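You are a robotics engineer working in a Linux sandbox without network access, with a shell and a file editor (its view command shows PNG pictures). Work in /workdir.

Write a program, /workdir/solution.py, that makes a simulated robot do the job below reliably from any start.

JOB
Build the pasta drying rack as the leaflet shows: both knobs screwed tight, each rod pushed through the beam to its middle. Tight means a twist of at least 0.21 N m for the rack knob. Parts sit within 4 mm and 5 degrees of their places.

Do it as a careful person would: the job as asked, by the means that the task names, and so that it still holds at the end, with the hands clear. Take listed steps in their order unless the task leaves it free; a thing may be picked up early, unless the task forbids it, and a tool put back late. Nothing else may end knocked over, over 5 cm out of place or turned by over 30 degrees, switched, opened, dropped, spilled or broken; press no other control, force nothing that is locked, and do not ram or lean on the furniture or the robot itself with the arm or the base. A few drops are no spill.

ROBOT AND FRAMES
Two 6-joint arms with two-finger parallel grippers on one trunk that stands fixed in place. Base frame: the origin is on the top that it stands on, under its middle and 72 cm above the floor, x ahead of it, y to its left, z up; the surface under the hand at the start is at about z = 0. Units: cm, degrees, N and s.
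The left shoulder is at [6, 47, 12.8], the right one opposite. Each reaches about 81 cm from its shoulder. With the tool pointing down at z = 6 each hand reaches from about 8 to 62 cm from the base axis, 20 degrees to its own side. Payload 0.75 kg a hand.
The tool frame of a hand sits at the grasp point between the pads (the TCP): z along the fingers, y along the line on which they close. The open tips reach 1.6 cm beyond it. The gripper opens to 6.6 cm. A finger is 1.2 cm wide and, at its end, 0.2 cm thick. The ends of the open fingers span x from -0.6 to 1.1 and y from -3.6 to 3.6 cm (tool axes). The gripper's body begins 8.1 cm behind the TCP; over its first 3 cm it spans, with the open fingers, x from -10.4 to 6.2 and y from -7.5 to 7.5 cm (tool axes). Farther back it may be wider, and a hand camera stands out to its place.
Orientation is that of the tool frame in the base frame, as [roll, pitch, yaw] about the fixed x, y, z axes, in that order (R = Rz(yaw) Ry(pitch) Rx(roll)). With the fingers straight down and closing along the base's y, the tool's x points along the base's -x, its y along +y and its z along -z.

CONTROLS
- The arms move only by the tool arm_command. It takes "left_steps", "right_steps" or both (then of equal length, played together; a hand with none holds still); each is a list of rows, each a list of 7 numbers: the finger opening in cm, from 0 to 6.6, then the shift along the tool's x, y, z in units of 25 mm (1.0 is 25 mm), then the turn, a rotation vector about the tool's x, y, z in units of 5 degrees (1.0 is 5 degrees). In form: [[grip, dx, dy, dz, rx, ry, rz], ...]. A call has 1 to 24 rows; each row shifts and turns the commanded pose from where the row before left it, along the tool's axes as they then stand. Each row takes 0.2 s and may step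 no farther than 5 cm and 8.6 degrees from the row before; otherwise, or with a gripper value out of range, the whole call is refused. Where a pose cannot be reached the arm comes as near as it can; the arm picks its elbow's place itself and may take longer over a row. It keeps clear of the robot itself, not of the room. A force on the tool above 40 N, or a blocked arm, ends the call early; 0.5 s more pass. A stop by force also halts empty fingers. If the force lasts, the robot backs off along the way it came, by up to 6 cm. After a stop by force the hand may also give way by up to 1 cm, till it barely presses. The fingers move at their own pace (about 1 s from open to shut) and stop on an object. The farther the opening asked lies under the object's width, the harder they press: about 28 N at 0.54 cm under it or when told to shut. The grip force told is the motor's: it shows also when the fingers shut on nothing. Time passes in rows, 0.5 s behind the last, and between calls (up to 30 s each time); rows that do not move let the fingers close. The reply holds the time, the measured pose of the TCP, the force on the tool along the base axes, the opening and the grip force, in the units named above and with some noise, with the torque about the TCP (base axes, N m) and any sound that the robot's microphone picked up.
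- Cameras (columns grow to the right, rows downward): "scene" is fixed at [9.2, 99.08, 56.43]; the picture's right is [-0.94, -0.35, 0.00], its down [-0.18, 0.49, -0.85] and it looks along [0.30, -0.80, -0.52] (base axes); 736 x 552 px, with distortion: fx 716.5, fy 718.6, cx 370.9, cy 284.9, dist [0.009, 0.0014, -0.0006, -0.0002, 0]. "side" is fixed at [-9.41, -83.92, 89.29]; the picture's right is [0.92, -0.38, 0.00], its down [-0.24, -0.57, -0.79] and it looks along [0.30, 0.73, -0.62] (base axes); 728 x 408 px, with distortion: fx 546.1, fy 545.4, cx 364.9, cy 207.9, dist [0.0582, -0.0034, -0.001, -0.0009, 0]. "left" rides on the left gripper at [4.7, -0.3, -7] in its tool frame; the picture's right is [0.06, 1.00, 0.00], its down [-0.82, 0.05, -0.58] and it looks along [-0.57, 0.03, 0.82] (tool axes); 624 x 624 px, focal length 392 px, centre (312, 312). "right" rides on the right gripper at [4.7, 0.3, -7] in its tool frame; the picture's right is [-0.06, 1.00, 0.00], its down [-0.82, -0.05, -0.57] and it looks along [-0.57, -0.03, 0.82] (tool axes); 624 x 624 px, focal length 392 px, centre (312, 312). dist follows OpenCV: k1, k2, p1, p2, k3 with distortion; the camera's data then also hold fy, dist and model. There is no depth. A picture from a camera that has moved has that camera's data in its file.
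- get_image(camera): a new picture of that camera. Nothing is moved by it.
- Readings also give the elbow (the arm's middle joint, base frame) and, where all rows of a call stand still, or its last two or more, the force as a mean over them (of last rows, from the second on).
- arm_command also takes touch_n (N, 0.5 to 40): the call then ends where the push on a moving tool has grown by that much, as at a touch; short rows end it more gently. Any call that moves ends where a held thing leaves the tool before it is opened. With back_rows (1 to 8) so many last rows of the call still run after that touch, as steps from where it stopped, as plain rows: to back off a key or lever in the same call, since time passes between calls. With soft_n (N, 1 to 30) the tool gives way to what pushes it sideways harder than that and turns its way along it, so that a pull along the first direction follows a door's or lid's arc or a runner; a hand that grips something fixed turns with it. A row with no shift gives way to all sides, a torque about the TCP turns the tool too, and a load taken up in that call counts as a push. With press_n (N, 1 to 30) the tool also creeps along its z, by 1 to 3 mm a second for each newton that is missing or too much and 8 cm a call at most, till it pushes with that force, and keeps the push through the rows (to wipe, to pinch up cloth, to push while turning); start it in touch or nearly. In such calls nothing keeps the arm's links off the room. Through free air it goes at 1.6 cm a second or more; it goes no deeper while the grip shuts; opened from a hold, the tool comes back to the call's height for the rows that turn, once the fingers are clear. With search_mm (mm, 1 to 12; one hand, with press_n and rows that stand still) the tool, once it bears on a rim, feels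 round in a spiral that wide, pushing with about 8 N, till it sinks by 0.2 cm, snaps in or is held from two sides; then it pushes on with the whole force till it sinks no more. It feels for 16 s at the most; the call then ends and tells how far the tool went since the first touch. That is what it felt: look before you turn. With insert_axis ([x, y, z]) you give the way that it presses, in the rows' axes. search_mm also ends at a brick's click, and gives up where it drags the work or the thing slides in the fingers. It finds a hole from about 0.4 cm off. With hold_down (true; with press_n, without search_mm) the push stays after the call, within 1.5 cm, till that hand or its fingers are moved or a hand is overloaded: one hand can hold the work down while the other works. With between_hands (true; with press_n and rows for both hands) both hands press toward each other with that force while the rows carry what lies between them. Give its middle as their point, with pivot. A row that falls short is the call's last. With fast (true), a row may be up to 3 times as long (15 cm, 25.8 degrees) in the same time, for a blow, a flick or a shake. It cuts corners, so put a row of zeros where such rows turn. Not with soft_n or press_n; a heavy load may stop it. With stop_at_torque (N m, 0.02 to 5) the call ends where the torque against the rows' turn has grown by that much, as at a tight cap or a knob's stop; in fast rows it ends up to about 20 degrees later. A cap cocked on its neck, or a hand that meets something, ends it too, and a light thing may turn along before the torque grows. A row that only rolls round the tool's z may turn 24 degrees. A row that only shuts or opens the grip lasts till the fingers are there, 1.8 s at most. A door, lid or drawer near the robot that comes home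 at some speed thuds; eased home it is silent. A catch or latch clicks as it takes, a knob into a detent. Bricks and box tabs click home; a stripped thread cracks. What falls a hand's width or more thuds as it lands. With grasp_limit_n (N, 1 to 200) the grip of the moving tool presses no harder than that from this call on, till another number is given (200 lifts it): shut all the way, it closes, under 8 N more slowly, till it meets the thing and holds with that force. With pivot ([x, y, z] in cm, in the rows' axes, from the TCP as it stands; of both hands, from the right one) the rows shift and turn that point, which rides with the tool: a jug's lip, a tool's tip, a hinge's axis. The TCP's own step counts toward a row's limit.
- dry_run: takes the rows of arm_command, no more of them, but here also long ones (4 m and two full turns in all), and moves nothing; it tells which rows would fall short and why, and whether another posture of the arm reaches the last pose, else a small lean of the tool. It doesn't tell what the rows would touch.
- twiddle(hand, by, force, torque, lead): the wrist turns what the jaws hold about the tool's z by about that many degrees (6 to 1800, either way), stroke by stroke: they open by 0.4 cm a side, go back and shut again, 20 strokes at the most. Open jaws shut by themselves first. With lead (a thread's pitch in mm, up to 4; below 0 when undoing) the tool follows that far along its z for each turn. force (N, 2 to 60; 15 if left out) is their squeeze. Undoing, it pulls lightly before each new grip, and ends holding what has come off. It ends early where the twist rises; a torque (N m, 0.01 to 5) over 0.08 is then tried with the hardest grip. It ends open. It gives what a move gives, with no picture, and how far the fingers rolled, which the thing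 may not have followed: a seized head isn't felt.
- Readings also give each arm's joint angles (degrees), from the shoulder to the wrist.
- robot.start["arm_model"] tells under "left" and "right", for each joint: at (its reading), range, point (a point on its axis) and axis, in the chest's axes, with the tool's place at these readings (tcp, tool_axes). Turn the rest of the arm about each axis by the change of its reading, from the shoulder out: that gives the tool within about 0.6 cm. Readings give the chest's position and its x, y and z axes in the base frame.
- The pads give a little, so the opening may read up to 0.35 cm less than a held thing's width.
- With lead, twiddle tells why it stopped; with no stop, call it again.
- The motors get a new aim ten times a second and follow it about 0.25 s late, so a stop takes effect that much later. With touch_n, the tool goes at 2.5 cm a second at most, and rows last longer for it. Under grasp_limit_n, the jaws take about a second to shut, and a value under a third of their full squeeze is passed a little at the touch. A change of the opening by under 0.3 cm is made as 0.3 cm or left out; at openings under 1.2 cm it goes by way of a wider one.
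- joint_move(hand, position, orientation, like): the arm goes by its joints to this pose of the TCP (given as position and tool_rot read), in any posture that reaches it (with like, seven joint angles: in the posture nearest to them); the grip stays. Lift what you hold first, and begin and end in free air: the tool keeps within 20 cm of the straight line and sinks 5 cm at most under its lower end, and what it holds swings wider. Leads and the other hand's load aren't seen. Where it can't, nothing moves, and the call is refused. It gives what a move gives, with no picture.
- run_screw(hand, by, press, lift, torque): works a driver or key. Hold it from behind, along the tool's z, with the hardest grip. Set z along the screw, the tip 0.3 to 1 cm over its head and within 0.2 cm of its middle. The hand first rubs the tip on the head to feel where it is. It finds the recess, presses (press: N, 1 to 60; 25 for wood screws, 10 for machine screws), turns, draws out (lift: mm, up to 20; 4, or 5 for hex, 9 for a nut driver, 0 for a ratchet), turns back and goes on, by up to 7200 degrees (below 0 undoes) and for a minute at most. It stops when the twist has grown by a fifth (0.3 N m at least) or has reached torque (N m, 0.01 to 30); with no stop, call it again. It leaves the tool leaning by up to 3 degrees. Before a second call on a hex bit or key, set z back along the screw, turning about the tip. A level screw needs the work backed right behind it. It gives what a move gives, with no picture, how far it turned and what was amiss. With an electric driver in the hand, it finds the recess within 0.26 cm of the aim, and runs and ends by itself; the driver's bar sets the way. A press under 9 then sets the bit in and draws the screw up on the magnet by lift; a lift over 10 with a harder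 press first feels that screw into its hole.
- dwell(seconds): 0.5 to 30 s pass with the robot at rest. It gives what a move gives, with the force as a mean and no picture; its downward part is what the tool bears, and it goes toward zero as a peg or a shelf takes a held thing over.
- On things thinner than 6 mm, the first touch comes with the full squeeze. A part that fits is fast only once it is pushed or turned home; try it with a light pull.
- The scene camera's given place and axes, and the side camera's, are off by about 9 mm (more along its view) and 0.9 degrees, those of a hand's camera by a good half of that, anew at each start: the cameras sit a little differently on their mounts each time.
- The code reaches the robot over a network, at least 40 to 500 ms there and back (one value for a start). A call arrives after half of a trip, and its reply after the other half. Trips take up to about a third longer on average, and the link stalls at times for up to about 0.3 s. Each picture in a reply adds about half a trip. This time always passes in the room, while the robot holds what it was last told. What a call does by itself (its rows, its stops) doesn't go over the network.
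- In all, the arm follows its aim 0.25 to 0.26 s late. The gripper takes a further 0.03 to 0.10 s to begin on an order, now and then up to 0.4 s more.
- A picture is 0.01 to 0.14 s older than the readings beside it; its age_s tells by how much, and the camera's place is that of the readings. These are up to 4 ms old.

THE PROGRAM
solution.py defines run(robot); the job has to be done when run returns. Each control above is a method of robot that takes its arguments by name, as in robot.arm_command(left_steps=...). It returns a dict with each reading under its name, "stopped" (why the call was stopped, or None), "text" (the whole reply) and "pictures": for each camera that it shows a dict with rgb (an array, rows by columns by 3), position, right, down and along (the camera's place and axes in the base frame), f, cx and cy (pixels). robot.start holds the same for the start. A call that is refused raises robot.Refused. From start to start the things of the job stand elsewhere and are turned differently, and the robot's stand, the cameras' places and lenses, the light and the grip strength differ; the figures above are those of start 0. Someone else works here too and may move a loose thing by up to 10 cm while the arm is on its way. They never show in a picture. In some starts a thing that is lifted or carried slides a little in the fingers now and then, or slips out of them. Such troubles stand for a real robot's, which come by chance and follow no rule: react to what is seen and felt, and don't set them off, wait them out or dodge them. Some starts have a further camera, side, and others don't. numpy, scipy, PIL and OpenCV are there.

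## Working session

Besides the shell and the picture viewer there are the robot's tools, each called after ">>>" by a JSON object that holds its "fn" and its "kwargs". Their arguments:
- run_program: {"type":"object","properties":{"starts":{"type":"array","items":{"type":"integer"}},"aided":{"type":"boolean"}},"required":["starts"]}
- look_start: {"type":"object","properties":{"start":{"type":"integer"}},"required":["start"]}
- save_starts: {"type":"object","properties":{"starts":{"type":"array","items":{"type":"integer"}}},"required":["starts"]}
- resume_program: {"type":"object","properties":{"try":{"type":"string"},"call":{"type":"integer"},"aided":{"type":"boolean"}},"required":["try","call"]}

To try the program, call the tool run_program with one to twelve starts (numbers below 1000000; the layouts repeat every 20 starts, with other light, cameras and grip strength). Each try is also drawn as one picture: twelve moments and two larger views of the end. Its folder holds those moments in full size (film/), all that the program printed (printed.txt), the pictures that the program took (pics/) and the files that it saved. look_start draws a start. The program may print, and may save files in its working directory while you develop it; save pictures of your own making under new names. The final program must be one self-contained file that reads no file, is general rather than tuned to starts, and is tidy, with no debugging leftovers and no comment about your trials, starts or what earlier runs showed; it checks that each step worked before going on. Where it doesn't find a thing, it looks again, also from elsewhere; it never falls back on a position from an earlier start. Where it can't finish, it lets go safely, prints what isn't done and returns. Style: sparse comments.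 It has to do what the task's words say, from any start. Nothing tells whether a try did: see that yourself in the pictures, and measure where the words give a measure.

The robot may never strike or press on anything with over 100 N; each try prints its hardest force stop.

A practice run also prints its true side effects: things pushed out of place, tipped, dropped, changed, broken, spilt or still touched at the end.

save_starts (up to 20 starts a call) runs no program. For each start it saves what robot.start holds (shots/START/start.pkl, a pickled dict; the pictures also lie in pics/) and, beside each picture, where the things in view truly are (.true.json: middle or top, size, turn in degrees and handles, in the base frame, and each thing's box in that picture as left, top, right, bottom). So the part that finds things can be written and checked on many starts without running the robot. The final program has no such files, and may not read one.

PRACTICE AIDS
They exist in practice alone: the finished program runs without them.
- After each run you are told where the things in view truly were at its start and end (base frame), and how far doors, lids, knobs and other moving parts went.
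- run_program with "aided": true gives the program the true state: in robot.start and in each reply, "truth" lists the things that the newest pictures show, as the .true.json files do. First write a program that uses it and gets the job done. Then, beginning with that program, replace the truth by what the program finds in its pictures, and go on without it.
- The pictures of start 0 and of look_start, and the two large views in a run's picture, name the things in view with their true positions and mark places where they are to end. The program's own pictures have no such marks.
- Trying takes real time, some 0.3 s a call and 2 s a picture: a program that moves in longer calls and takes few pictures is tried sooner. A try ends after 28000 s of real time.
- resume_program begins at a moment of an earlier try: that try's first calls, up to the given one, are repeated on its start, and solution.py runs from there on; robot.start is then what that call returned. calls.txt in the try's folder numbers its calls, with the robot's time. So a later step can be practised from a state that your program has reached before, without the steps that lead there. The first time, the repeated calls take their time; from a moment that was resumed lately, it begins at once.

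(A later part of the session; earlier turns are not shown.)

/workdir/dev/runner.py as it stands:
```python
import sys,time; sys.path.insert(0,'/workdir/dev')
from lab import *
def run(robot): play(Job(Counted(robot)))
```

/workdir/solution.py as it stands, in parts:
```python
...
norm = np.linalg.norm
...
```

```bash
cd /workdir; cmp solution.py old/solution_072.py && echo same; ls runs | tail -13; cat > dev/ends2.py <<'EOF'
import numpy as np
D={
125:([(31.0,11.0),(33.0,38.9),(33.0,38.9),(31.0,11.0)],(32.0,25.0),(32.0,24.9),[(32.8,35.8),(32.5,32.2),(32.4,28.6),(32.0,25.0),(31.7,21.4),(31.6,17.8),(31.1,14.2)]),
127:([(32.8,12.7),(30.3,40.5),(30.3,40.5),(32.8,12.7)],(31.5,26.7),(31.6,26.6),[(30.8,37.5),(31.0,33.9),(31.2,30.3),(31.5,26.7),(31.9,23.1),(32.1,19.5),(32.5,15.9)]),
128:([(33.2,42.2),(37.0,14.5),(33.2,42.2),(37.0,14.5)],(35.1,28.4),(35.1,28.3),[(33.7,39.1),(34.2,35.5),(34.6,32.0),(35.3,28.4),(35.6,24.8),(35.9,21.2),(36.7,17.7)]),
129:([(31.5,10.6),(31.4,38.6),(31.5,10.6),(31.4,38.6)],(31.5,24.6),(31.5,24.6),[(31.6,35.5),(31.3,31.8),(31.6,28.2),(31.5,24.6),(31.5,21.0),(31.6,17.4),(31.4,13.8)]),
130:([(30.1,10.6),(28.8,38.6),(28.8,38.5),(30.1,10.6)],(29.5,24.6),(29.4,24.6),[(29.0,35.4),(29.2,31.8),(29.4,28.3),(29.4,24.6),(29.6,21.0),(29.7,17.4),(30.1,13.8)]),
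131:([(31.5,11.3),(30.6,39.3),(31.5,11.3),(30.7,39.3)],(31.0,25.3),(31.1,25.3),[(30.7,36.1),(30.9,32.5),(30.9,28.9),(30.8,25.2),(31.2,21.7),(31.2,18.1),(31.2,14.5)]),
132:([(29.8,10.0),(30.4,37.9),(29.8,10.0),(30.4,37.9)],(30.1,24.0),(30.1,23.9),[(30.4,34.8),(30.3,31.2),(30.2,27.6),(30.3,24.0),(30.2,20.4),(30.0,16.8),(29.8,13.2)]),
133:([(30.3,10.1),(33.9,37.8),(30.3,10.1),(33.9,37.8)],(32.0,24.0),(32.1,23.9),[(33.6,34.6),(32.9,31.1),(32.8,27.5),(32.1,23.9),(31.7,20.4),(31.2,16.8),(30.7,13.2)]),
138:([(35.7,16.8),(34.8,44.8),(34.8,44.8),(35.7,16.8)],(35.3,30.8),(35.3,30.8),[(34.9,41.6),(34.9,38.0),(35.2,34.4),(35.3,30.8),(35.6,27.2),(35.5,23.6),(35.6,20.0)]),
120:([(35.3,14.8),(31.7,42.6),(31.7,42.6),(35.3,14.8)],(33.5,28.7),(33.5,28.7),[(32.3,39.5),(32.5,35.9),(32.9,32.3),(33.5,28.7),(33.9,25.1),(34.5,21.6),(34.7,18.0)]),
121:([(35.6,21.0),(36.7,49.0),(35.6,21.0),(36.7,49.0)],(36.1,35.0),(36.1,35.0),[(36.5,45.8),(36.4,42.2),(36.2,38.6),(36.2,35.0),(35.9,31.4),(35.9,27.8),(35.6,24.2)]),
122:([(32.8,11.7),(35.2,39.7),(35.2,39.7),(32.8,11.7)],(34.0,25.8),(34.0,25.7),[(34.9,36.5),(34.7,32.9),(34.4,29.3),(33.9,25.8),(33.8,22.2),(33.4,18.6),(33.1,15.0)]),
}
for s,(P,B,A,R) in D.items():
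    P=np.array(sorted(P,key=lambda p:p[1])); u=P[2:].mean(0)-P[:2].mean(0); u/=np.linalg.norm(u); n=np.array([u[1],-u[0]])
    m=(P.sum(0)+2*np.array(B))/6; o=(np.array(R)-m)@n
    print(s,o.round(2),'max',abs(o).max().round(2),'beam over base',np.linalg.norm(np.subtract(B,A)).round(2))
EOF
python dev/ends2.py; ls runs/072_start129; head -3 runs/072_start129/calls.txt | cut -c1-200
```

```text
same
071_start65
072_start120
072_start121
072_start122
072_start125
072_start127
072_start128
072_start129
072_start130
072_start131
072_start132
072_start133
072_start138
125 [ 0.02 -0.02  0.14 -0.   -0.04  0.11 -0.13] max 0.14 beam over base 0.1
127 [ 0.24  0.12 -0.   -0.03  0.05 -0.07  0.  ] max 0.24 beam over base 0.14
128 [ 0.07  0.08 -0.    0.2   0.01 -0.18  0.14] max 0.2 beam over base 0.1
129 [ 0.17 -0.14  0.15  0.03  0.02  0.11 -0.11] max 0.17 beam over base 0.0
130 [ 0.04  0.07  0.11 -0.07 -0.03 -0.1   0.13] max 0.13 beam over base 0.1
131 [-0.02  0.07 -0.04 -0.25  0.04 -0.07 -0.18] max 0.25 beam over base 0.1
132 [ 0.07  0.04  0.02  0.2   0.18  0.05 -0.07] max 0.2 beam over base 0.1
133 [ 0.15 -0.09  0.27  0.04  0.1   0.06  0.03] max 0.27 beam over base 0.14
138 [-0.02 -0.14  0.05  0.03  0.22  0.   -0.01] max 0.22 beam over base 0.0
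120 [ 0.2  -0.07 -0.13 -0.   -0.07  0.08 -0.18] max 0.2 beam over base 0.0
121 [-0.06 -0.02 -0.07  0.07 -0.09  0.05 -0.11] max 0.11 beam over base 0.0
122 [-0.02  0.09  0.09 -0.11  0.1   0.01  0.02] max 0.11 beam over base 0.1
calls.txt
film
film.png
pics
printed.txt
solution.py
1 0.8 s joint_move
2 3.3 s arm_command
3 4.2 s joint_move
```

View /workdir/runs/072_start130/film.png

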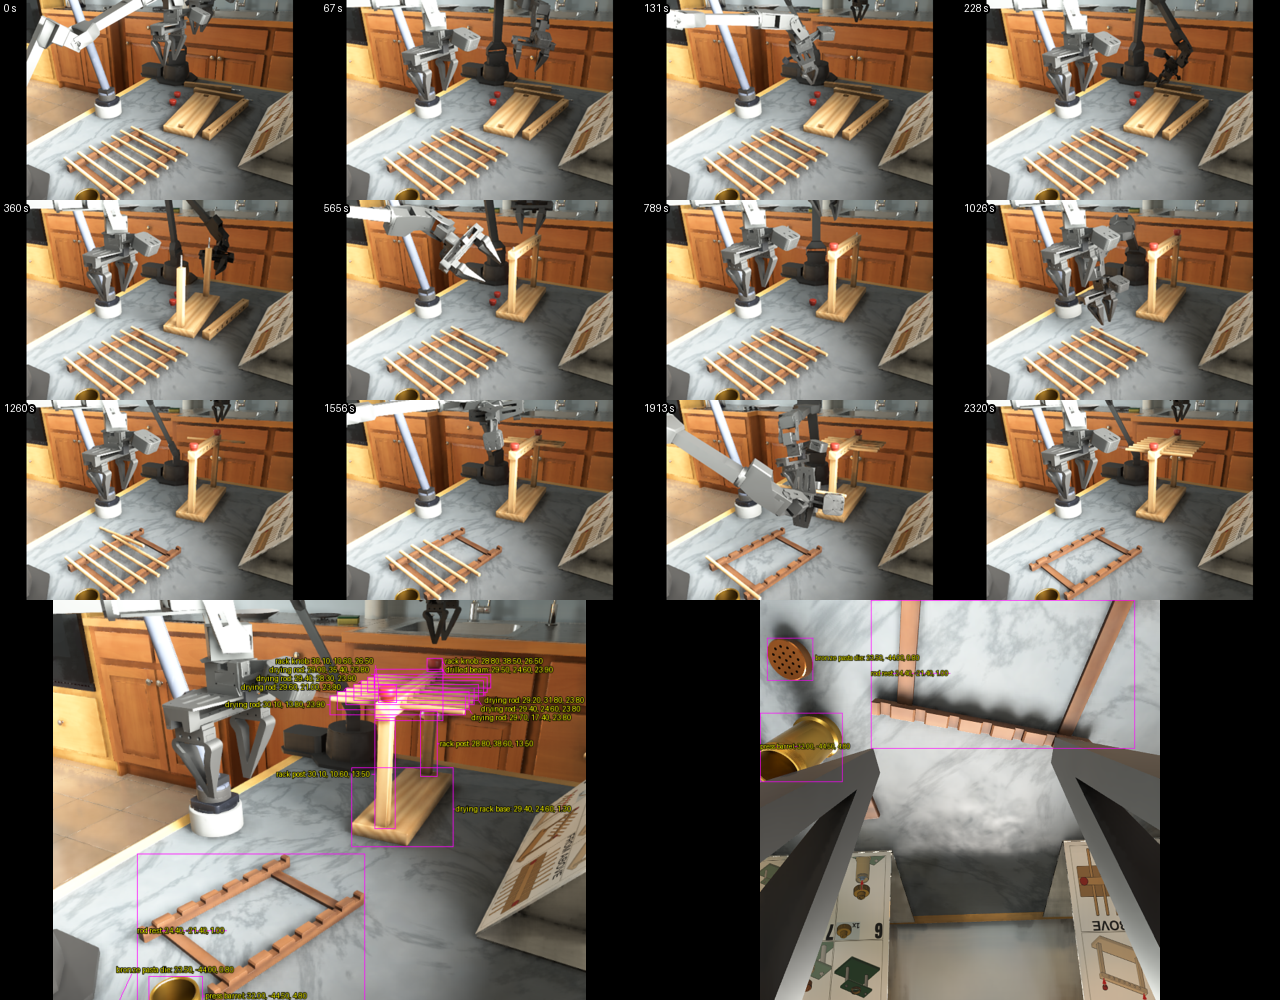

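>>> {"fn": "run_program", "kwargs": {"starts": [123,124,126,134,135,136,137,139]}}

```text
start 123: the program ran to its end; ended at 1870 s after 1048 calls; force stops 0; side effects: none; picture: runs/073_start123/film.png
truly, at the start (base frame, cm): drying rack base middle [35.4, 11.5, 1.3], turned -93.0 degrees; drilled beam middle [45.9, 9.9, 1.4], turned -86.0 degrees; rack post middle [38.2, 43.8, 1.1], turned -99.0 degrees; rack post middle [28.4, 33.2, 1.1], turned -83.0 degrees; drying rod middle [31.2, -10.4, 1.7], turned -98.0 degrees; drying rod middle [30.0, -14.3, 1.7], turned -98.0 degrees; drying rod middle [29.9, -18.3, 1.7], turned -98.0 degrees; drying rod middle [29.8, -22.3, 1.7], turned -98.0 degrees; drying rod middle [28.5, -26.2, 1.7], turned -98.0 degrees; drying rod middle [28.2, -30.2, 1.7], turned -98.0 degrees; drying rod middle [27.1, -34.1, 1.7], turned -98.0 degrees; rack knob middle [12.1, 13.2, 1.2], turned 132.0 degrees; rack knob middle [24.7, 20.9, 1.2], turned 83.0 degrees; rod rest middle [29.3, -22.4, 1.0], turned -98.0 degrees; drying rack leaflet middle [63.3, 9.7, 11.8], turned -91.0 degrees; press barrel middle [32.0, -44.5, 4.8], turned -90.0 degrees
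truly, at the end (base frame, cm): drying rack base middle [36.1, 27.6, 1.3], turned -93.0 degrees; drilled beam middle [36.1, 27.6, 23.9], turned -93.0 degrees; rack post middle [35.4, 13.6, 13.5], turned 176.0 degrees; rack post middle [36.9, 41.6, 13.5], turned 176.0 degrees; drying rod middle [36.8, 38.4, 23.8], turned -92.0 degrees; drying rod middle [36.5, 34.8, 23.8], turned -93.0 degrees; drying rod middle [36.2, 31.2, 23.8], turned -93.0 degrees; drying rod middle [36.1, 27.6, 23.8], turned -93.0 degrees; drying rod middle [36.0, 24.0, 23.8], turned -94.0 degrees; drying rod middle [35.6, 20.4, 23.8], turned -93.0 degrees; drying rod middle [35.3, 16.8, 23.8], turned 86.0 degrees; rack knob middle [36.9, 41.6, 26.5], turned -14.0 degrees; rack knob middle [35.4, 13.6, 26.5], turned -140.0 degrees; rod rest middle [29.2, -21.8, 1.0], turned -98.0 degrees; press barrel middle [32.0, -44.5, 4.8], turned -90.0 degrees; bronze pasta die middle [23.5, -44.0, 0.8], turned 0.0 degrees
rod 4: not right yet
The rack is built.

start 124: the program ran to its end; ended at 1899 s after 1113 calls; force stops 0; side effects: none; picture: runs/073_start124/film.png
truly, at the start (base frame, cm): drying rack base middle [35.1, 12.7, 1.3], turned 87.0 degrees; drilled beam middle [46.5, 13.3, 1.4], turned -85.0 degrees; rack post middle [41.0, 43.9, 1.1], turned -93.0 degrees; rack post middle [33.7, 33.4, 1.1], turned -85.0 degrees; drying rod middle [34.9, -8.9, 1.7], turned -83.0 degrees; drying rod middle [34.7, -12.9, 1.7], turned -83.0 degrees; drying rod middle [35.7, -16.8, 1.7], turned -83.0 degrees; drying rod middle [36.5, -20.8, 1.7], turned -83.0 degrees; drying rod middle [36.3, -24.8, 1.7], turned -83.0 degrees; drying rod middle [36.9, -28.8, 1.7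], turned -83.0 degrees; drying rod middle [36.9, -32.8, 1.7], turned -83.0 degrees; rack knob middle [20.9, 4.5, 1.2], turned -61.0 degrees; rack knob middle [22.9, 13.5, 1.2], turned 108.0 degrees; rod rest middle [36.0, -20.9, 1.0], turned -83.0 degrees; press barrel middle [32.0, -44.5, 4.8], turned -90.0 degrees; pasta dough middle [42.0, -44.0, 3.5], turned 0.0 degrees
truly, at the end (base frame, cm): drying rack base middle [36.0, 27.7, 1.3], turned 86.0 degrees; drilled beam middle [36.1, 27.7, 23.9], turned -94.0 degrees; rack post middle [35.1, 13.7, 13.5], turned 176.0 degrees; rack post middle [36.9, 41.6, 13.5], turned 176.0 degrees; drying rod middle [36.9, 38.5, 23.8], turned -94.0 degrees; drying rod middle [36.4, 34.9, 23.8], turned -94.0 degrees; drying rod middle [36.4, 31.3, 23.9], turned -94.0 degrees; drying rod middle [36.1, 27.7, 23.8], turned -93.0 degrees; drying rod middle [35.9, 24.1, 23.8], turned -93.0 degrees; drying rod middle [35.7, 20.6, 23.8], turned -94.0 degrees; drying rod middle [35.4, 17.0, 23.8], turned -94.0 degrees; rack knob middle [36.9, 41.6, 26.5], turned 136.0 degrees; rack knob middle [35.2, 13.8, 26.5], turned -118.0 degrees; rod rest middle [36.0, -21.0, 1.0], turned -83.0 degrees; press barrel middle [32.0, -44.5, 4.8], turned -90.0 degrees; bronze pasta die middle [23.5, -44.0, 0.8], turned 0.0 degrees
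the right knob: the knob is not where it was
rod 5: not right yet
The rack is built.

start 126: the program ran to its end; ended at 1738 s after 982 calls; force stops 0; side effects: none; picture: runs/073_start126/film.png
truly, at the start (base frame, cm): drying rack base middle [34.2, 22.9, 1.3], turned -89.0 degrees; drilled beam middle [45.6, 23.8, 1.4], turned 89.0 degrees; rack post middle [29.9, 51.5, 1.1], turned -103.0 degrees; rack post middle [35.8, 43.6, 1.1], turned -89.0 degrees; drying rod middle [19.3, -2.3, 1.7], turned -80.0 degrees; drying rod middle [19.3, -6.4, 1.7], turned -80.0 degrees; drying rod middle [20.5, -10.2, 1.7], turned -80.0 degrees; drying rod middle [21.6, -14.1, 1.7], turned -80.0 degrees; drying rod middle [21.6, -18.1, 1.7], turned -80.0 degrees; drying rod middle [22.5, -22.0, 1.7], turned -80.0 degrees; drying rod middle [22.7, -26.1, 1.7], turned -80.0 degrees; rack knob middle [11.6, 17.6, 1.2], turned 37.0 degrees; rack knob middle [23.6, 27.4, 1.2], turned 158.0 degrees; pasta press stand middle [36.0, -51.0, 5.5], turned -90.0 degrees; pasta dough middle [42.0, -34.0, 3.5], turned 0.0 degrees; press barrel middle [32.0, -34.5, 4.8], turned -90.0 degrees
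truly, at the end (base frame, cm): drying rack base middle [34.1, 27.2, 1.3], turned -89.0 degrees; drilled beam middle [34.3, 27.2, 23.9], turned 92.0 degrees; rack post middle [34.6, 13.2, 13.5], turned -179.0 degrees; rack post middle [33.9, 41.1, 13.5], turned -179.0 degrees; drying rod middle [34.1, 38.0, 23.9], turned -88.0 degrees; drying rod middle [34.0, 34.4, 23.9], turned -89.0 degrees; drying rod middle [34.3, 30.8, 23.9], turned -89.0 degrees; drying rod middle [34.2, 27.2, 23.9], turned -89.0 degrees; drying rod middle [34.4, 23.6, 23.9], turned -89.0 degrees; drying rod middle [34.5, 20.0, 23.9], turned -91.0 degrees; drying rod middle [34.6, 16.4, 23.9], turned 95.0 degrees; rack knob middle [34.0, 41.1, 26.5], turned -117.0 degrees; rack knob middle [34.7, 13.2, 26.5], turned -142.0 degrees; press barrel middle [32.0, -34.5, 4.8], turned -90.0 degrees; bronze pasta die middle [23.5, -34.0, 0.8], turned 0.0 degrees; rod rest middle [21.0, -13.9, 1.0], turned -80.0 degrees
The rack is built.

start 134: the program ran to its end; ended at 1818 s after 1086 calls; force stops 0; side effects: none; picture: runs/073_start134/film.png
truly, at the start (base frame, cm): drying rack base middle [36.1, 21.1, 1.3], turned -88.0 degrees; drilled beam middle [46.0, 16.8, 1.4], turned -93.0 degrees; rack post middle [27.2, 54.8, 1.1], turned -87.0 degrees; rack post middle [33.0, 48.7, 1.1], turned -89.0 degrees; drying rod middle [25.2, -2.7, 1.7], turned -95.0 degrees; drying rod middle [24.2, -6.6, 1.7], turned -95.0 degrees; drying rod middle [24.3, -10.6, 1.7], turned -95.0 degrees; drying rod middle [24.3, -14.7, 1.7], turned -95.0 degrees; drying rod middle [23.3, -18.6, 1.7], turned -95.0 degrees; drying rod middle [23.1, -22.6, 1.7], turned -95.0 degrees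; drying rod middle [22.2, -26.5, 1.7], turned -95.0 degrees; rack knob middle [18.5, 33.2, 1.2], turned 3.0 degrees; rack knob middle [23.9, 24.4, 1.2], turned -100.0 degrees; rod rest middle [23.8, -14.7, 1.0], turned -95.0 degrees; press barrel middle [32.0, -34.5, 4.8], turned -90.0 degrees; bronze pasta die middle [23.5, -34.0, 0.8], turned 0.0 degrees
truly, at the end (base frame, cm): drying rack base middle [35.6, 29.4, 1.3], turned -90.0 degrees; drilled beam middle [35.6, 29.5, 23.9], turned -90.0 degrees; rack post middle [35.7, 15.4, 13.5], turned 180.0 degrees; rack post middle [35.5, 43.4, 13.5], turned 179.0 degrees; drying rod middle [35.7, 40.3, 23.9], turned -90.0 degrees; drying rod middle [35.7, 36.7, 23.9], turned -90.0 degrees; drying rod middle [35.7, 33.1, 23.9], turned -89.0 degrees; drying rod middle [35.5, 29.4, 23.9], turned -90.0 degrees; drying rod middle [35.8, 25.9, 23.9], turned -89.0 degrees; drying rod middle [35.7, 22.3, 23.9], turned -91.0 degrees; drying rod middle [35.8, 18.7, 23.9], turned 89.0 degrees; rack knob middle [35.8, 15.4, 26.5], turned 104.0 degrees; rack knob middle [35.6, 43.4, 26.5], turned 161.0 degrees; press barrel middle [32.0, -34.5, 4.8], turned -90.0 degrees; bronze pasta die middle [23.5, -34.0, 0.8], turned 0.0 degrees; rod rest middle [23.9, -14.7, 1.0], turned -96.0 degrees
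rod 3: not right yet
rod 5: not right yet
rod 6: not right yet
The rack is built.

start 135: the program ran to its end; ended at 1853 s after 1054 calls; force stops 0; side effects: none; picture: runs/073_start135/film.png
truly, at the start (base frame, cm): drying rack base middle [32.2, 18.9, 1.3], turned -82.0 degrees; drilled beam middle [47.1, 19.0, 1.4], turned -84.0 degrees; rack post middle [42.4, 48.7, 1.1], turned -105.0 degrees; rack post middle [34.0, 39.3, 1.1], turned -94.0 degrees; drying rod middle [28.3, -5.2, 1.7], turned -72.0 degrees; drying rod middle [28.9, -9.2, 1.7], turned -72.0 degrees; drying rod middle [30.6, -12.9, 1.7], turned -72.0 degrees; drying rod middle [32.3, -16.6, 1.7], turned -72.0 degrees; drying rod middle [32.8, -20.6, 1.7], turned -72.0 degrees; drying rod middle [34.3, -24.3, 1.7], turned -72.0 degrees; drying rod middle [35.0, -28.3, 1.7], turned -72.0 degrees; rack knob middle [13.5, 19.0, 1.2], turned 34.0 degrees; rack knob middle [18.2, 5.9, 1.2], turned -105.0 degrees; rod rest middle [31.8, -16.8, 1.0], turned -72.0 degrees; press barrel middle [32.0, -39.5, 4.8], turned -90.0 degrees; pasta dough middle [42.0, -39.0, 3.5], turned 0.0 degrees
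truly, at the end (base frame, cm): drying rack base middle [30.4, 28.5, 1.3], turned -82.0 degrees; drilled beam middle [30.4, 28.5, 23.9], turned -82.0 degrees; rack post middle [32.3, 14.6, 13.5], turned -173.0 degrees; rack post middle [28.5, 42.4, 13.5], turned -173.0 degrees; drying rod middle [29.0, 39.2, 23.8], turned -82.0 degrees; drying rod middle [29.5, 35.6, 23.8], turned -82.0 degrees; drying rod middle [29.9, 32.0, 23.8], turned -82.0 degrees; drying rod middle [30.5, 28.5, 23.8], turned -82.0 degrees; drying rod middle [31.0, 24.9, 23.8], turned -82.0 degrees; drying rod middle [31.4, 21.4, 23.9], turned -82.0 degrees; drying rod middle [31.8, 17.8, 23.8], turned -82.0 degrees; rack knob middle [32.3, 14.6, 26.5], turned -91.0 degrees; rack knob middle [28.5, 42.4, 26.5], turned 81.0 degrees; press barrel middle [32.0, -39.5, 4.8], turned -90.0 degrees; rod rest middle [31.7, -16.6, 1.0], turned -72.0 degrees; bronze pasta die middle [23.5, -39.0, 0.8], turned 0.0 degrees
the left knob: the knob is not on its stud
The rack is built.

start 136: the program ran to its end; ended at 1846 s after 1091 calls; force stops 0; side effects: none; picture: runs/073_start136/film.png
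truly, at the start (base frame, cm): drying rack base middle [35.6, 13.0, 1.3], turned -88.0 degrees; drilled beam middle [45.7, 14.3, 1.4], turned -91.0 degrees; rack post middle [33.3, 43.6, 1.1], turned -78.0 degrees; rack post middle [32.8, 36.4, 1.1], turned -92.0 degrees; drying rod middle [34.0, -10.1, 1.7], turned -102.0 degrees; drying rod middle [32.5, -13.8, 1.7], turned -102.0 degrees; drying rod middle [32.1, -17.9, 1.7], turned -102.0 degrees; drying rod middle [31.6, -21.9, 1.7], turned -102.0 degrees; drying rod middle [30.1, -25.6, 1.7], turned -102.0 degrees; drying rod middle [29.4, -29.6, 1.7], turned -102.0 degrees; drying rod middle [28.1, -33.4, 1.7], turned -102.0 degrees; rack knob middle [13.9, 6.6, 1.2], turned -32.0 degrees; rack knob middle [23.9, 25.5, 1.2], turned 43.0 degrees; rod rest middle [31.1, -21.8, 1.0], turned -102.0 degrees; drying rack leaflet middle [64.5, 18.8, 11.8], turned -85.0 degrees; press barrel middle [32.0, -44.5, 4.8], turned -90.0 degrees
truly, at the end (base frame, cm): drying rack base middle [34.8, 27.8, 1.3], turned -88.0 degrees; drilled beam middle [34.8, 27.8, 23.9], turned -88.0 degrees; rack post middle [35.2, 13.8, 13.5], turned -179.0 degrees; rack post middle [34.4, 41.7, 13.5], turned -179.0 degrees; drying rod middle [34.4, 38.6, 23.8], turned -89.0 degrees; drying rod middle [34.8, 35.0, 23.8], turned -88.0 degrees; drying rod middle [34.7, 31.4, 23.8], turned -88.0 degrees; drying rod middle [34.9, 27.8, 23.8], turned -88.0 degrees; drying rod middle [35.0, 24.2, 23.8], turned -88.0 degrees; drying rod middle [35.1, 20.6, 23.8], turned -88.0 degrees; drying rod middle [35.1, 17.0, 23.8], turned 92.0 degrees; rack knob middle [34.4, 41.7, 26.5], turned 171.0 degrees; rack knob middle [35.2, 13.8,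 26.5], turned -180.0 degrees; rod rest middle [30.9, -22.3, 1.0], turned -103.0 degrees; press barrel middle [32.0, -44.5, 4.8], turned -90.0 degrees; bronze pasta die middle [23.5, -44.0, 0.8], turned 0.0 degrees
rod 3: not right yet
The rack is built.

start 137: the program ran to its end; ended at 2219 s after 1259 calls; force stops 0; side effects: none; picture: runs/073_start137/film.png
truly, at the start (base frame, cm): drying rack base middle [33.9, 15.9, 1.3], turned -88.0 degrees; drilled beam middle [46.5, 15.9, 1.4], turned -96.0 degrees; rack post middle [33.6, 48.2, 1.1], turned -99.0 degrees; rack post middle [27.1, 39.1, 1.1], turned -89.0 degrees; drying rod middle [38.5, -6.4, 1.7], turned -99.0 degrees; drying rod middle [37.2, -10.2, 1.7], turned -99.0 degrees; drying rod middle [37.1, -14.2, 1.7], turned -99.0 degrees; drying rod middle [36.9, -18.3, 1.7], turned -99.0 degrees; drying rod middle [35.6, -22.1, 1.7], turned -99.0 degrees; drying rod middle [35.2, -26.1, 1.7], turned -99.0 degrees; drying rod middle [34.1, -30.0, 1.7], turned -99.0 degrees; rack knob middle [8.8, 24.2, 1.2], turned -92.0 degrees; rack knob middle [23.7, 0.4, 1.2], turned 132.0 degrees; rod rest middle [36.4, -18.3, 1.0], turned -99.0 degrees; drying rack leaflet middle [65.3, 24.5, 11.8], turned -92.0 degrees; press barrel middle [32.0, -39.5, 4.8], turned -90.0 degrees
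truly, at the end (base frame, cm): drying rack base middle [33.5, 27.4, 1.3], turned -88.0 degrees; drilled beam middle [33.7, 27.5, 23.9], turned -88.0 degrees; rack post middle [34.1, 13.5, 13.5], turned -178.0 degrees; rack post middle [33.1, 41.4, 13.5], turned -179.0 degrees; drying rod middle [33.3, 38.3, 23.9], turned -88.0 degrees; drying rod middle [33.5, 34.7, 23.9], turned -88.0 degrees; drying rod middle [33.5, 31.1, 23.9], turned -88.0 degrees; drying rod middle [33.6, 27.5, 23.9], turned -88.0 degrees; drying rod middle [33.9, 23.9, 23.9], turned -90.0 degrees; drying rod middle [33.5, 20.3, 23.9], turned -90.0 degrees; drying rod middle [34.1, -29.9, 1.7], turned -98.0 degrees; rack knob middle [34.2, 13.5, 26.5], turned 146.0 degrees; rack knob middle [33.2, 41.4, 26.5], turned -36.0 degrees; press barrel middle [32.0, -39.5, 4.8], turned -90.0 degrees; rod rest middle [36.4, -18.2, 1.0], turned -98.0 degrees; bronze pasta die middle [23.5, -39.0, 0.8], turned 0.0 degrees
the right knob: the knob is not where it was
rod 5: not right yet
rod 6: not right yet
rod 6: the rod is not in its hole
rod 6: the rod is not in its hole
rod 6: the rod is not in its hole
rod 6: not right yet
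rod 6: the rod is not in its hole
rod 6: the rod is not in its hole
rod 6: the rod is not in its hole
rod 6: the rod is not in its hole
rod 6: the rod is not in its hole
Not done: rod 6, rod 7, the last look at the rods

start 139: the program ran to its end; ended at 2068 s after 1073 calls; force stops 0; side effects: none; picture: runs/073_start139/film.png
truly, at the start (base frame, cm): drying rack base middle [30.4, 10.6, 1.3], turned -87.0 degrees; drilled beam middle [44.0, 15.5, 1.4], turned 93.0 degrees; rack post middle [30.8, 43.7, 1.1], turned -70.0 degrees; rack post middle [35.5, 34.7, 1.1], turned -90.0 degrees; drying rod middle [35.3, -9.0, 1.7], turned -89.0 degrees; drying rod middle [34.7, -13.0, 1.7], turned -89.0 degrees; drying rod middle [35.3, -17.0, 1.7], turned -89.0 degrees; drying rod middle [35.8, -21.0, 1.7], turned -89.0 degrees; drying rod middle [35.2, -25.0, 1.7], turned -89.0 degrees; drying rod middle [35.5, -29.0, 1.7], turned -89.0 degrees; drying rod middle [35.1, -33.0, 1.7], turned -89.0 degrees; rack knob middle [14.3, 9.1, 1.2], turned -62.0 degrees; rack knob middle [20.2, -4.7, 1.2], turned -108.0 degrees; rod rest middle [35.3, -21.1, 1.0], turned -89.0 degrees; drying rack leaflet middle [62.5, 16.7, 11.8], turned -90.0 degrees; press barrel middle [32.0, -44.5, 4.8], turned -90.0 degrees
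truly, at the end (base frame, cm): drying rack base middle [29.4, 24.3, 1.3], turned -87.0 degrees; drilled beam middle [29.4, 24.3, 23.9], turned 93.0 degrees; rack post middle [30.1, 10.3, 13.5], turned -178.0 degrees; rack post middle [28.7, 38.3, 13.5], turned -178.0 degrees; drying rod middle [28.9, 35.1, 23.9], turned -87.0 degrees; drying rod middle [29.1, 31.5, 23.8], turned -88.0 degrees; drying rod middle [29.4, 27.9, 23.8], turned -87.0 degrees; drying rod middle [29.3, 24.3, 23.8], turned -87.0 degrees; drying rod middle [29.4, 20.7, 23.8], turned -87.0 degrees; drying rod middle [29.8, 17.1, 23.8], turned -87.0 degrees; drying rod middle [29.8, 13.5, 23.9], turned -87.0 degrees; rack knob middle [30.1, 10.3, 26.5], turned 168.0 degrees; rack knob middle [28.7, 38.3, 26.5], turned 74.0 degrees; rod rest middle [35.2, -21.1, 1.0], turned -89.0 degrees; press barrel middle [32.0, -44.5, 4.8], turned -90.0 degrees; bronze pasta die middle [23.5, -44.0, 0.8], turned 0.0 degrees
rod 6: not right yet
The rack is built.
```

```bash
cd /workdir; ls runs/073_start137/pics | wc -l; ls runs/073_start137/pics | tail -8; grep -n get_image runs/073_start137/calls.txt | wc -l; awk 'NR>940 && NR<1080' runs/073_start137/calls.txt | awk '{printf "%s:%s:%s ",$1,$2,substr($4,1,3)}'
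```

```text
620
989_right.json
989_right.png
991_right.json
991_right.png
997_left.json
997_left.png
998_right.json
998_right.png
306
941:1626.2:get 942:1628.7:arm 943:1628.7:get 944:1631.2:arm 945:1631.3:get 946:1633.9:arm 947:1634.0:get 948:1636.5:arm 949:1636.5:get 950:1638.0:arm 951:1639.2:arm 952:1641.0:arm 953:1642.3:arm 954:1646.4:arm 955:1647.4:dwe 956:1647.5:get 957:1648.5:arm 958:1649.6:dwe 959:1649.7:get 960:1652.0:arm 961:1655.9:arm 962:1657.0:arm 963:1658.0:dwe 964:1658.1:get 965:1658.2:get 966:1660.1:arm 967:1664.1:arm 968:1669.0:arm 969:1670.0:arm 970:1674.4:arm 971:1675.4:dwe 972:1675.5:get 973:1678.0:arm 974:1679.0:dwe 975:1679.1:get 976:1683.0:arm 977:1684.0:dwe 978:1684.1:get 979:1686.7:arm 980:1687.7:dwe 981:1687.8:get 982:1693.3:arm 983:1696.2:arm 984:1700.5:arm 985:1701.5:dwe 986:1701.6:get 987:1704.3:arm 988:1705.3:dwe 989:1705.4:get 990:1709.2:arm 991:1716.0:arm 992:1717.0:arm 993:1718.0:dwe 994:1718.1:get 995:1722.6:arm 996:1723.6:dwe 997:1723.7:get 998:1725.8:arm 999:1729.8:arm 1000:1730.8:arm 1001:1731.9:dwe 1002:1731.9:get 1003:1732.0:get 1004:1733.8:arm 1005:1738.0:arm 1006:1742.8:arm 1007:1743.7:arm 1008:1748.4:arm 1009:1749.5:dwe 1010:1749.5:get 1011:1751.8:arm 1012:1752.9:dwe 1013:1752.9:get 1014:1756.4:arm 1015:1757.5:dwe 1016:1757.5:get 1017:1760.0:arm 1018:1761.0:dwe 1019:1761.1:get 1020:1766.5:arm 1021:1768.5:arm 1022:1773.3:arm 1023:1774.4:dwe 1024:1774.5:get 1025:1777.1:arm 1026:1778.2:dwe 1027:1778.2:get 1028:1783.1:arm 1029:1789.8:arm 1030:1790.6:arm 1031:1791.7:dwe 1032:1791.7:get 1033:1795.8:arm 1034:1796.9:dwe 1035:1796.9:get 1036:1799.0:arm 1037:1803.0:arm 1038:1804.0:arm 1039:1805.1:dwe 1040:1805.2:get 1041:1805.3:get 1042:1807.0:arm 1043:1811.1:arm 1044:1816.1:arm 1045:1817.0:arm 1046:1820.9:arm 1047:1821.9:dwe 1048:1822.0:get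 1049:1824.5:arm 1050:1825.5:dwe 1051:1825.5:get 1052:1828.7:arm 1053:1829.7:dwe 1054:1829.8:get 1055:1832.2:arm 1056:1833.3:dwe 1057:1833.5:get 1058:1838.9:arm 1059:1841.6:arm 1060:1846.2:arm 1061:1847.2:dwe 1062:1847.3:get 1063:1850.2:arm 1064:1851.2:dwe 1065:1851.3:get 1066:1856.3:arm 1067:1863.1:arm 1068:1864.1:arm 1069:1865.2:dwe 1070:1865.2:get 1071:1869.5:arm 1072:1870.5:dwe 1073:1870.6:get 1074:1872.9:arm 1075:1876.9:arm 1076:1878.1:arm 1077:1879.1:dwe 1078:1879.2:get 1079:1879.3:get 
```

View /workdir/runs/073_start137/film.png

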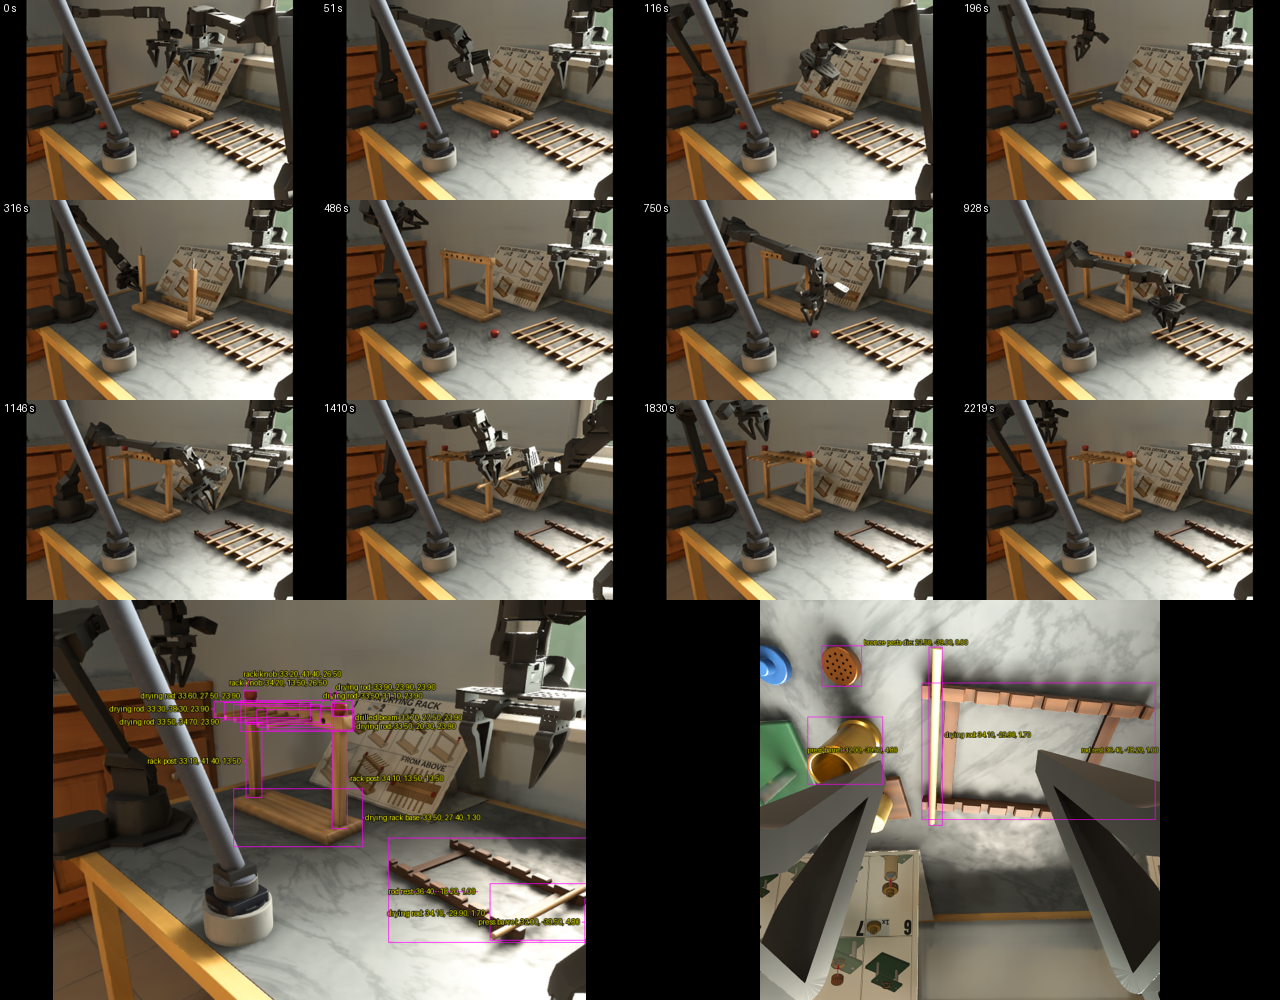

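```bash
cd /workdir; ls runs/073_start137/pics | grep png | sort -n | awk -F_ '$1>920 && $1<1050' | tr '\n' ' '; cat runs/073_start137/pics/997_left.json | head -c 600; ls runs/073_start137/pics | grep png | sort -n | tail -3
```

```text
922_right.png 929_left.png 932_right.png 936_right.png 940_right.png 947_right.png 950_left.png 954_left.png 957_left.png 970_left.png 971_right.png 973_left.png 974_right.png 983_right.png 985_right.png 987_right.png 989_right.png 991_right.png 997_left.png 998_right.png 1005_right.png 1007_right.png 1009_right.png 1011_right.png 1013_right.png 1021_left.png 1024_right.png 1029_left.png 1030_right.png 1037_left.png 1040_left.png 1043_left.png 1046_left.png {"position": [8.53, 19.74, 34.53], "right": [-0.0556, 0.9982, 0.0251], "down": [0.6456, 0.0168, 0.7636], "along": [0.7617, 0.0587, -0.6453], "f": 392.0, "cx": 312.0, "cy": 312.0, "age_s": 0.04}1320_right.png
1325_left.png
1326_right.png
```

```bash
cd /workdir; python - <<'EOF'
import cv2,numpy as np
p='runs/073_start137/pics/'
ims=[cv2.imread(p+n+'.png') for n in ('1021_left','1024_right','1029_left','1030_right')]
cv2.imwrite('pics/a137.png',np.vstack([np.hstack(ims[:2]),np.hstack(ims[2:])]))
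EOF
```

```text
(no output)
```

View /workdir/pics/a137.png

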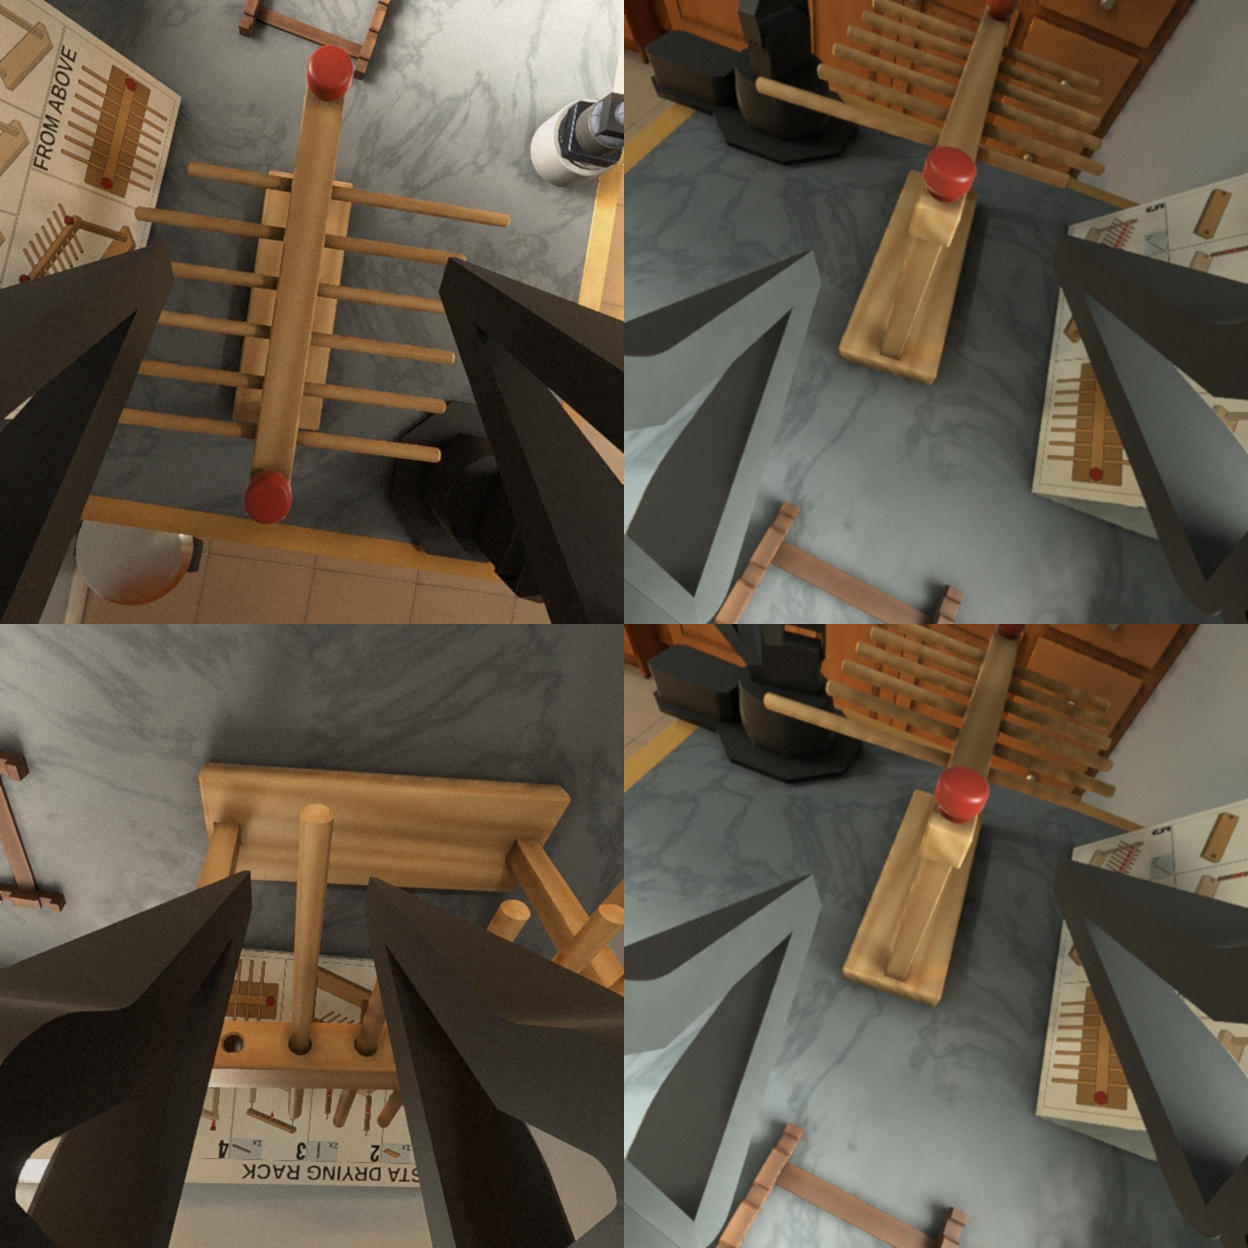

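```bash
cd /workdir; cp dev/runner.py solution.py
```

```text
(no output)
```

>>> {"fn": "run_program", "kwargs": {"starts": [137]}}

```text
start 137: the program ran to its end; ended at 1830 s after 1090 calls; force stops 0; side effects: none; picture: runs/074_start137/film.png
truly, at the start (base frame, cm): drying rack base middle [33.9, 15.9, 1.3], turned -88.0 degrees; drilled beam middle [46.5, 15.9, 1.4], turned -96.0 degrees; rack post middle [33.6, 48.2, 1.1], turned -99.0 degrees; rack post middle [27.1, 39.1, 1.1], turned -89.0 degrees; drying rod middle [38.5, -6.4, 1.7], turned -99.0 degrees; drying rod middle [37.2, -10.2, 1.7], turned -99.0 degrees; drying rod middle [37.1, -14.2, 1.7], turned -99.0 degrees; drying rod middle [36.9, -18.3, 1.7], turned -99.0 degrees; drying rod middle [35.6, -22.1, 1.7], turned -99.0 degrees; drying rod middle [35.2, -26.1, 1.7], turned -99.0 degrees; drying rod middle [34.1, -30.0, 1.7], turned -99.0 degrees; rack knob middle [8.8, 24.2, 1.2], turned -92.0 degrees; rack knob middle [23.7, 0.4, 1.2], turned 132.0 degrees; rod rest middle [36.4, -18.3, 1.0], turned -99.0 degrees; drying rack leaflet middle [65.3, 24.5, 11.8], turned -92.0 degrees; press barrel middle [32.0, -39.5, 4.8], turned -90.0 degrees
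truly, at the end (base frame, cm): drying rack base middle [33.3, 27.7, 1.3], turned -88.0 degrees; drilled beam middle [33.3, 27.7, 23.9], turned -88.0 degrees; rack post middle [33.7, 13.7, 13.5], turned -178.0 degrees; rack post middle [32.9, 41.6, 13.5], turned -179.0 degrees; drying rod middle [33.0, 38.5, 23.9], turned -88.0 degrees; drying rod middle [33.0, 34.9, 23.9], turned -88.0 degrees; drying rod middle [33.3, 31.3, 23.9], turned -88.0 degrees; drying rod middle [33.4, 27.7, 23.8], turned -88.0 degrees; drying rod middle [33.6, 24.1, 23.8], turned -88.0 degrees; drying rod middle [33.6, 20.5, 23.8], turned -88.0 degrees; drying rod middle [33.6, 16.9, 23.8], turned 92.0 degrees; rack knob middle [33.7, 13.7, 26.5], turned 73.0 degrees; rack knob middle [32.9, 41.6, 26.5], turned -35.0 degrees; press barrel middle [32.0, -39.5, 4.8], turned -90.0 degrees; bronze pasta die middle [23.5, -39.0, 0.8], turned 0.0 degrees; rod rest middle [36.4, -18.2, 1.0], turned -99.0 degrees
```

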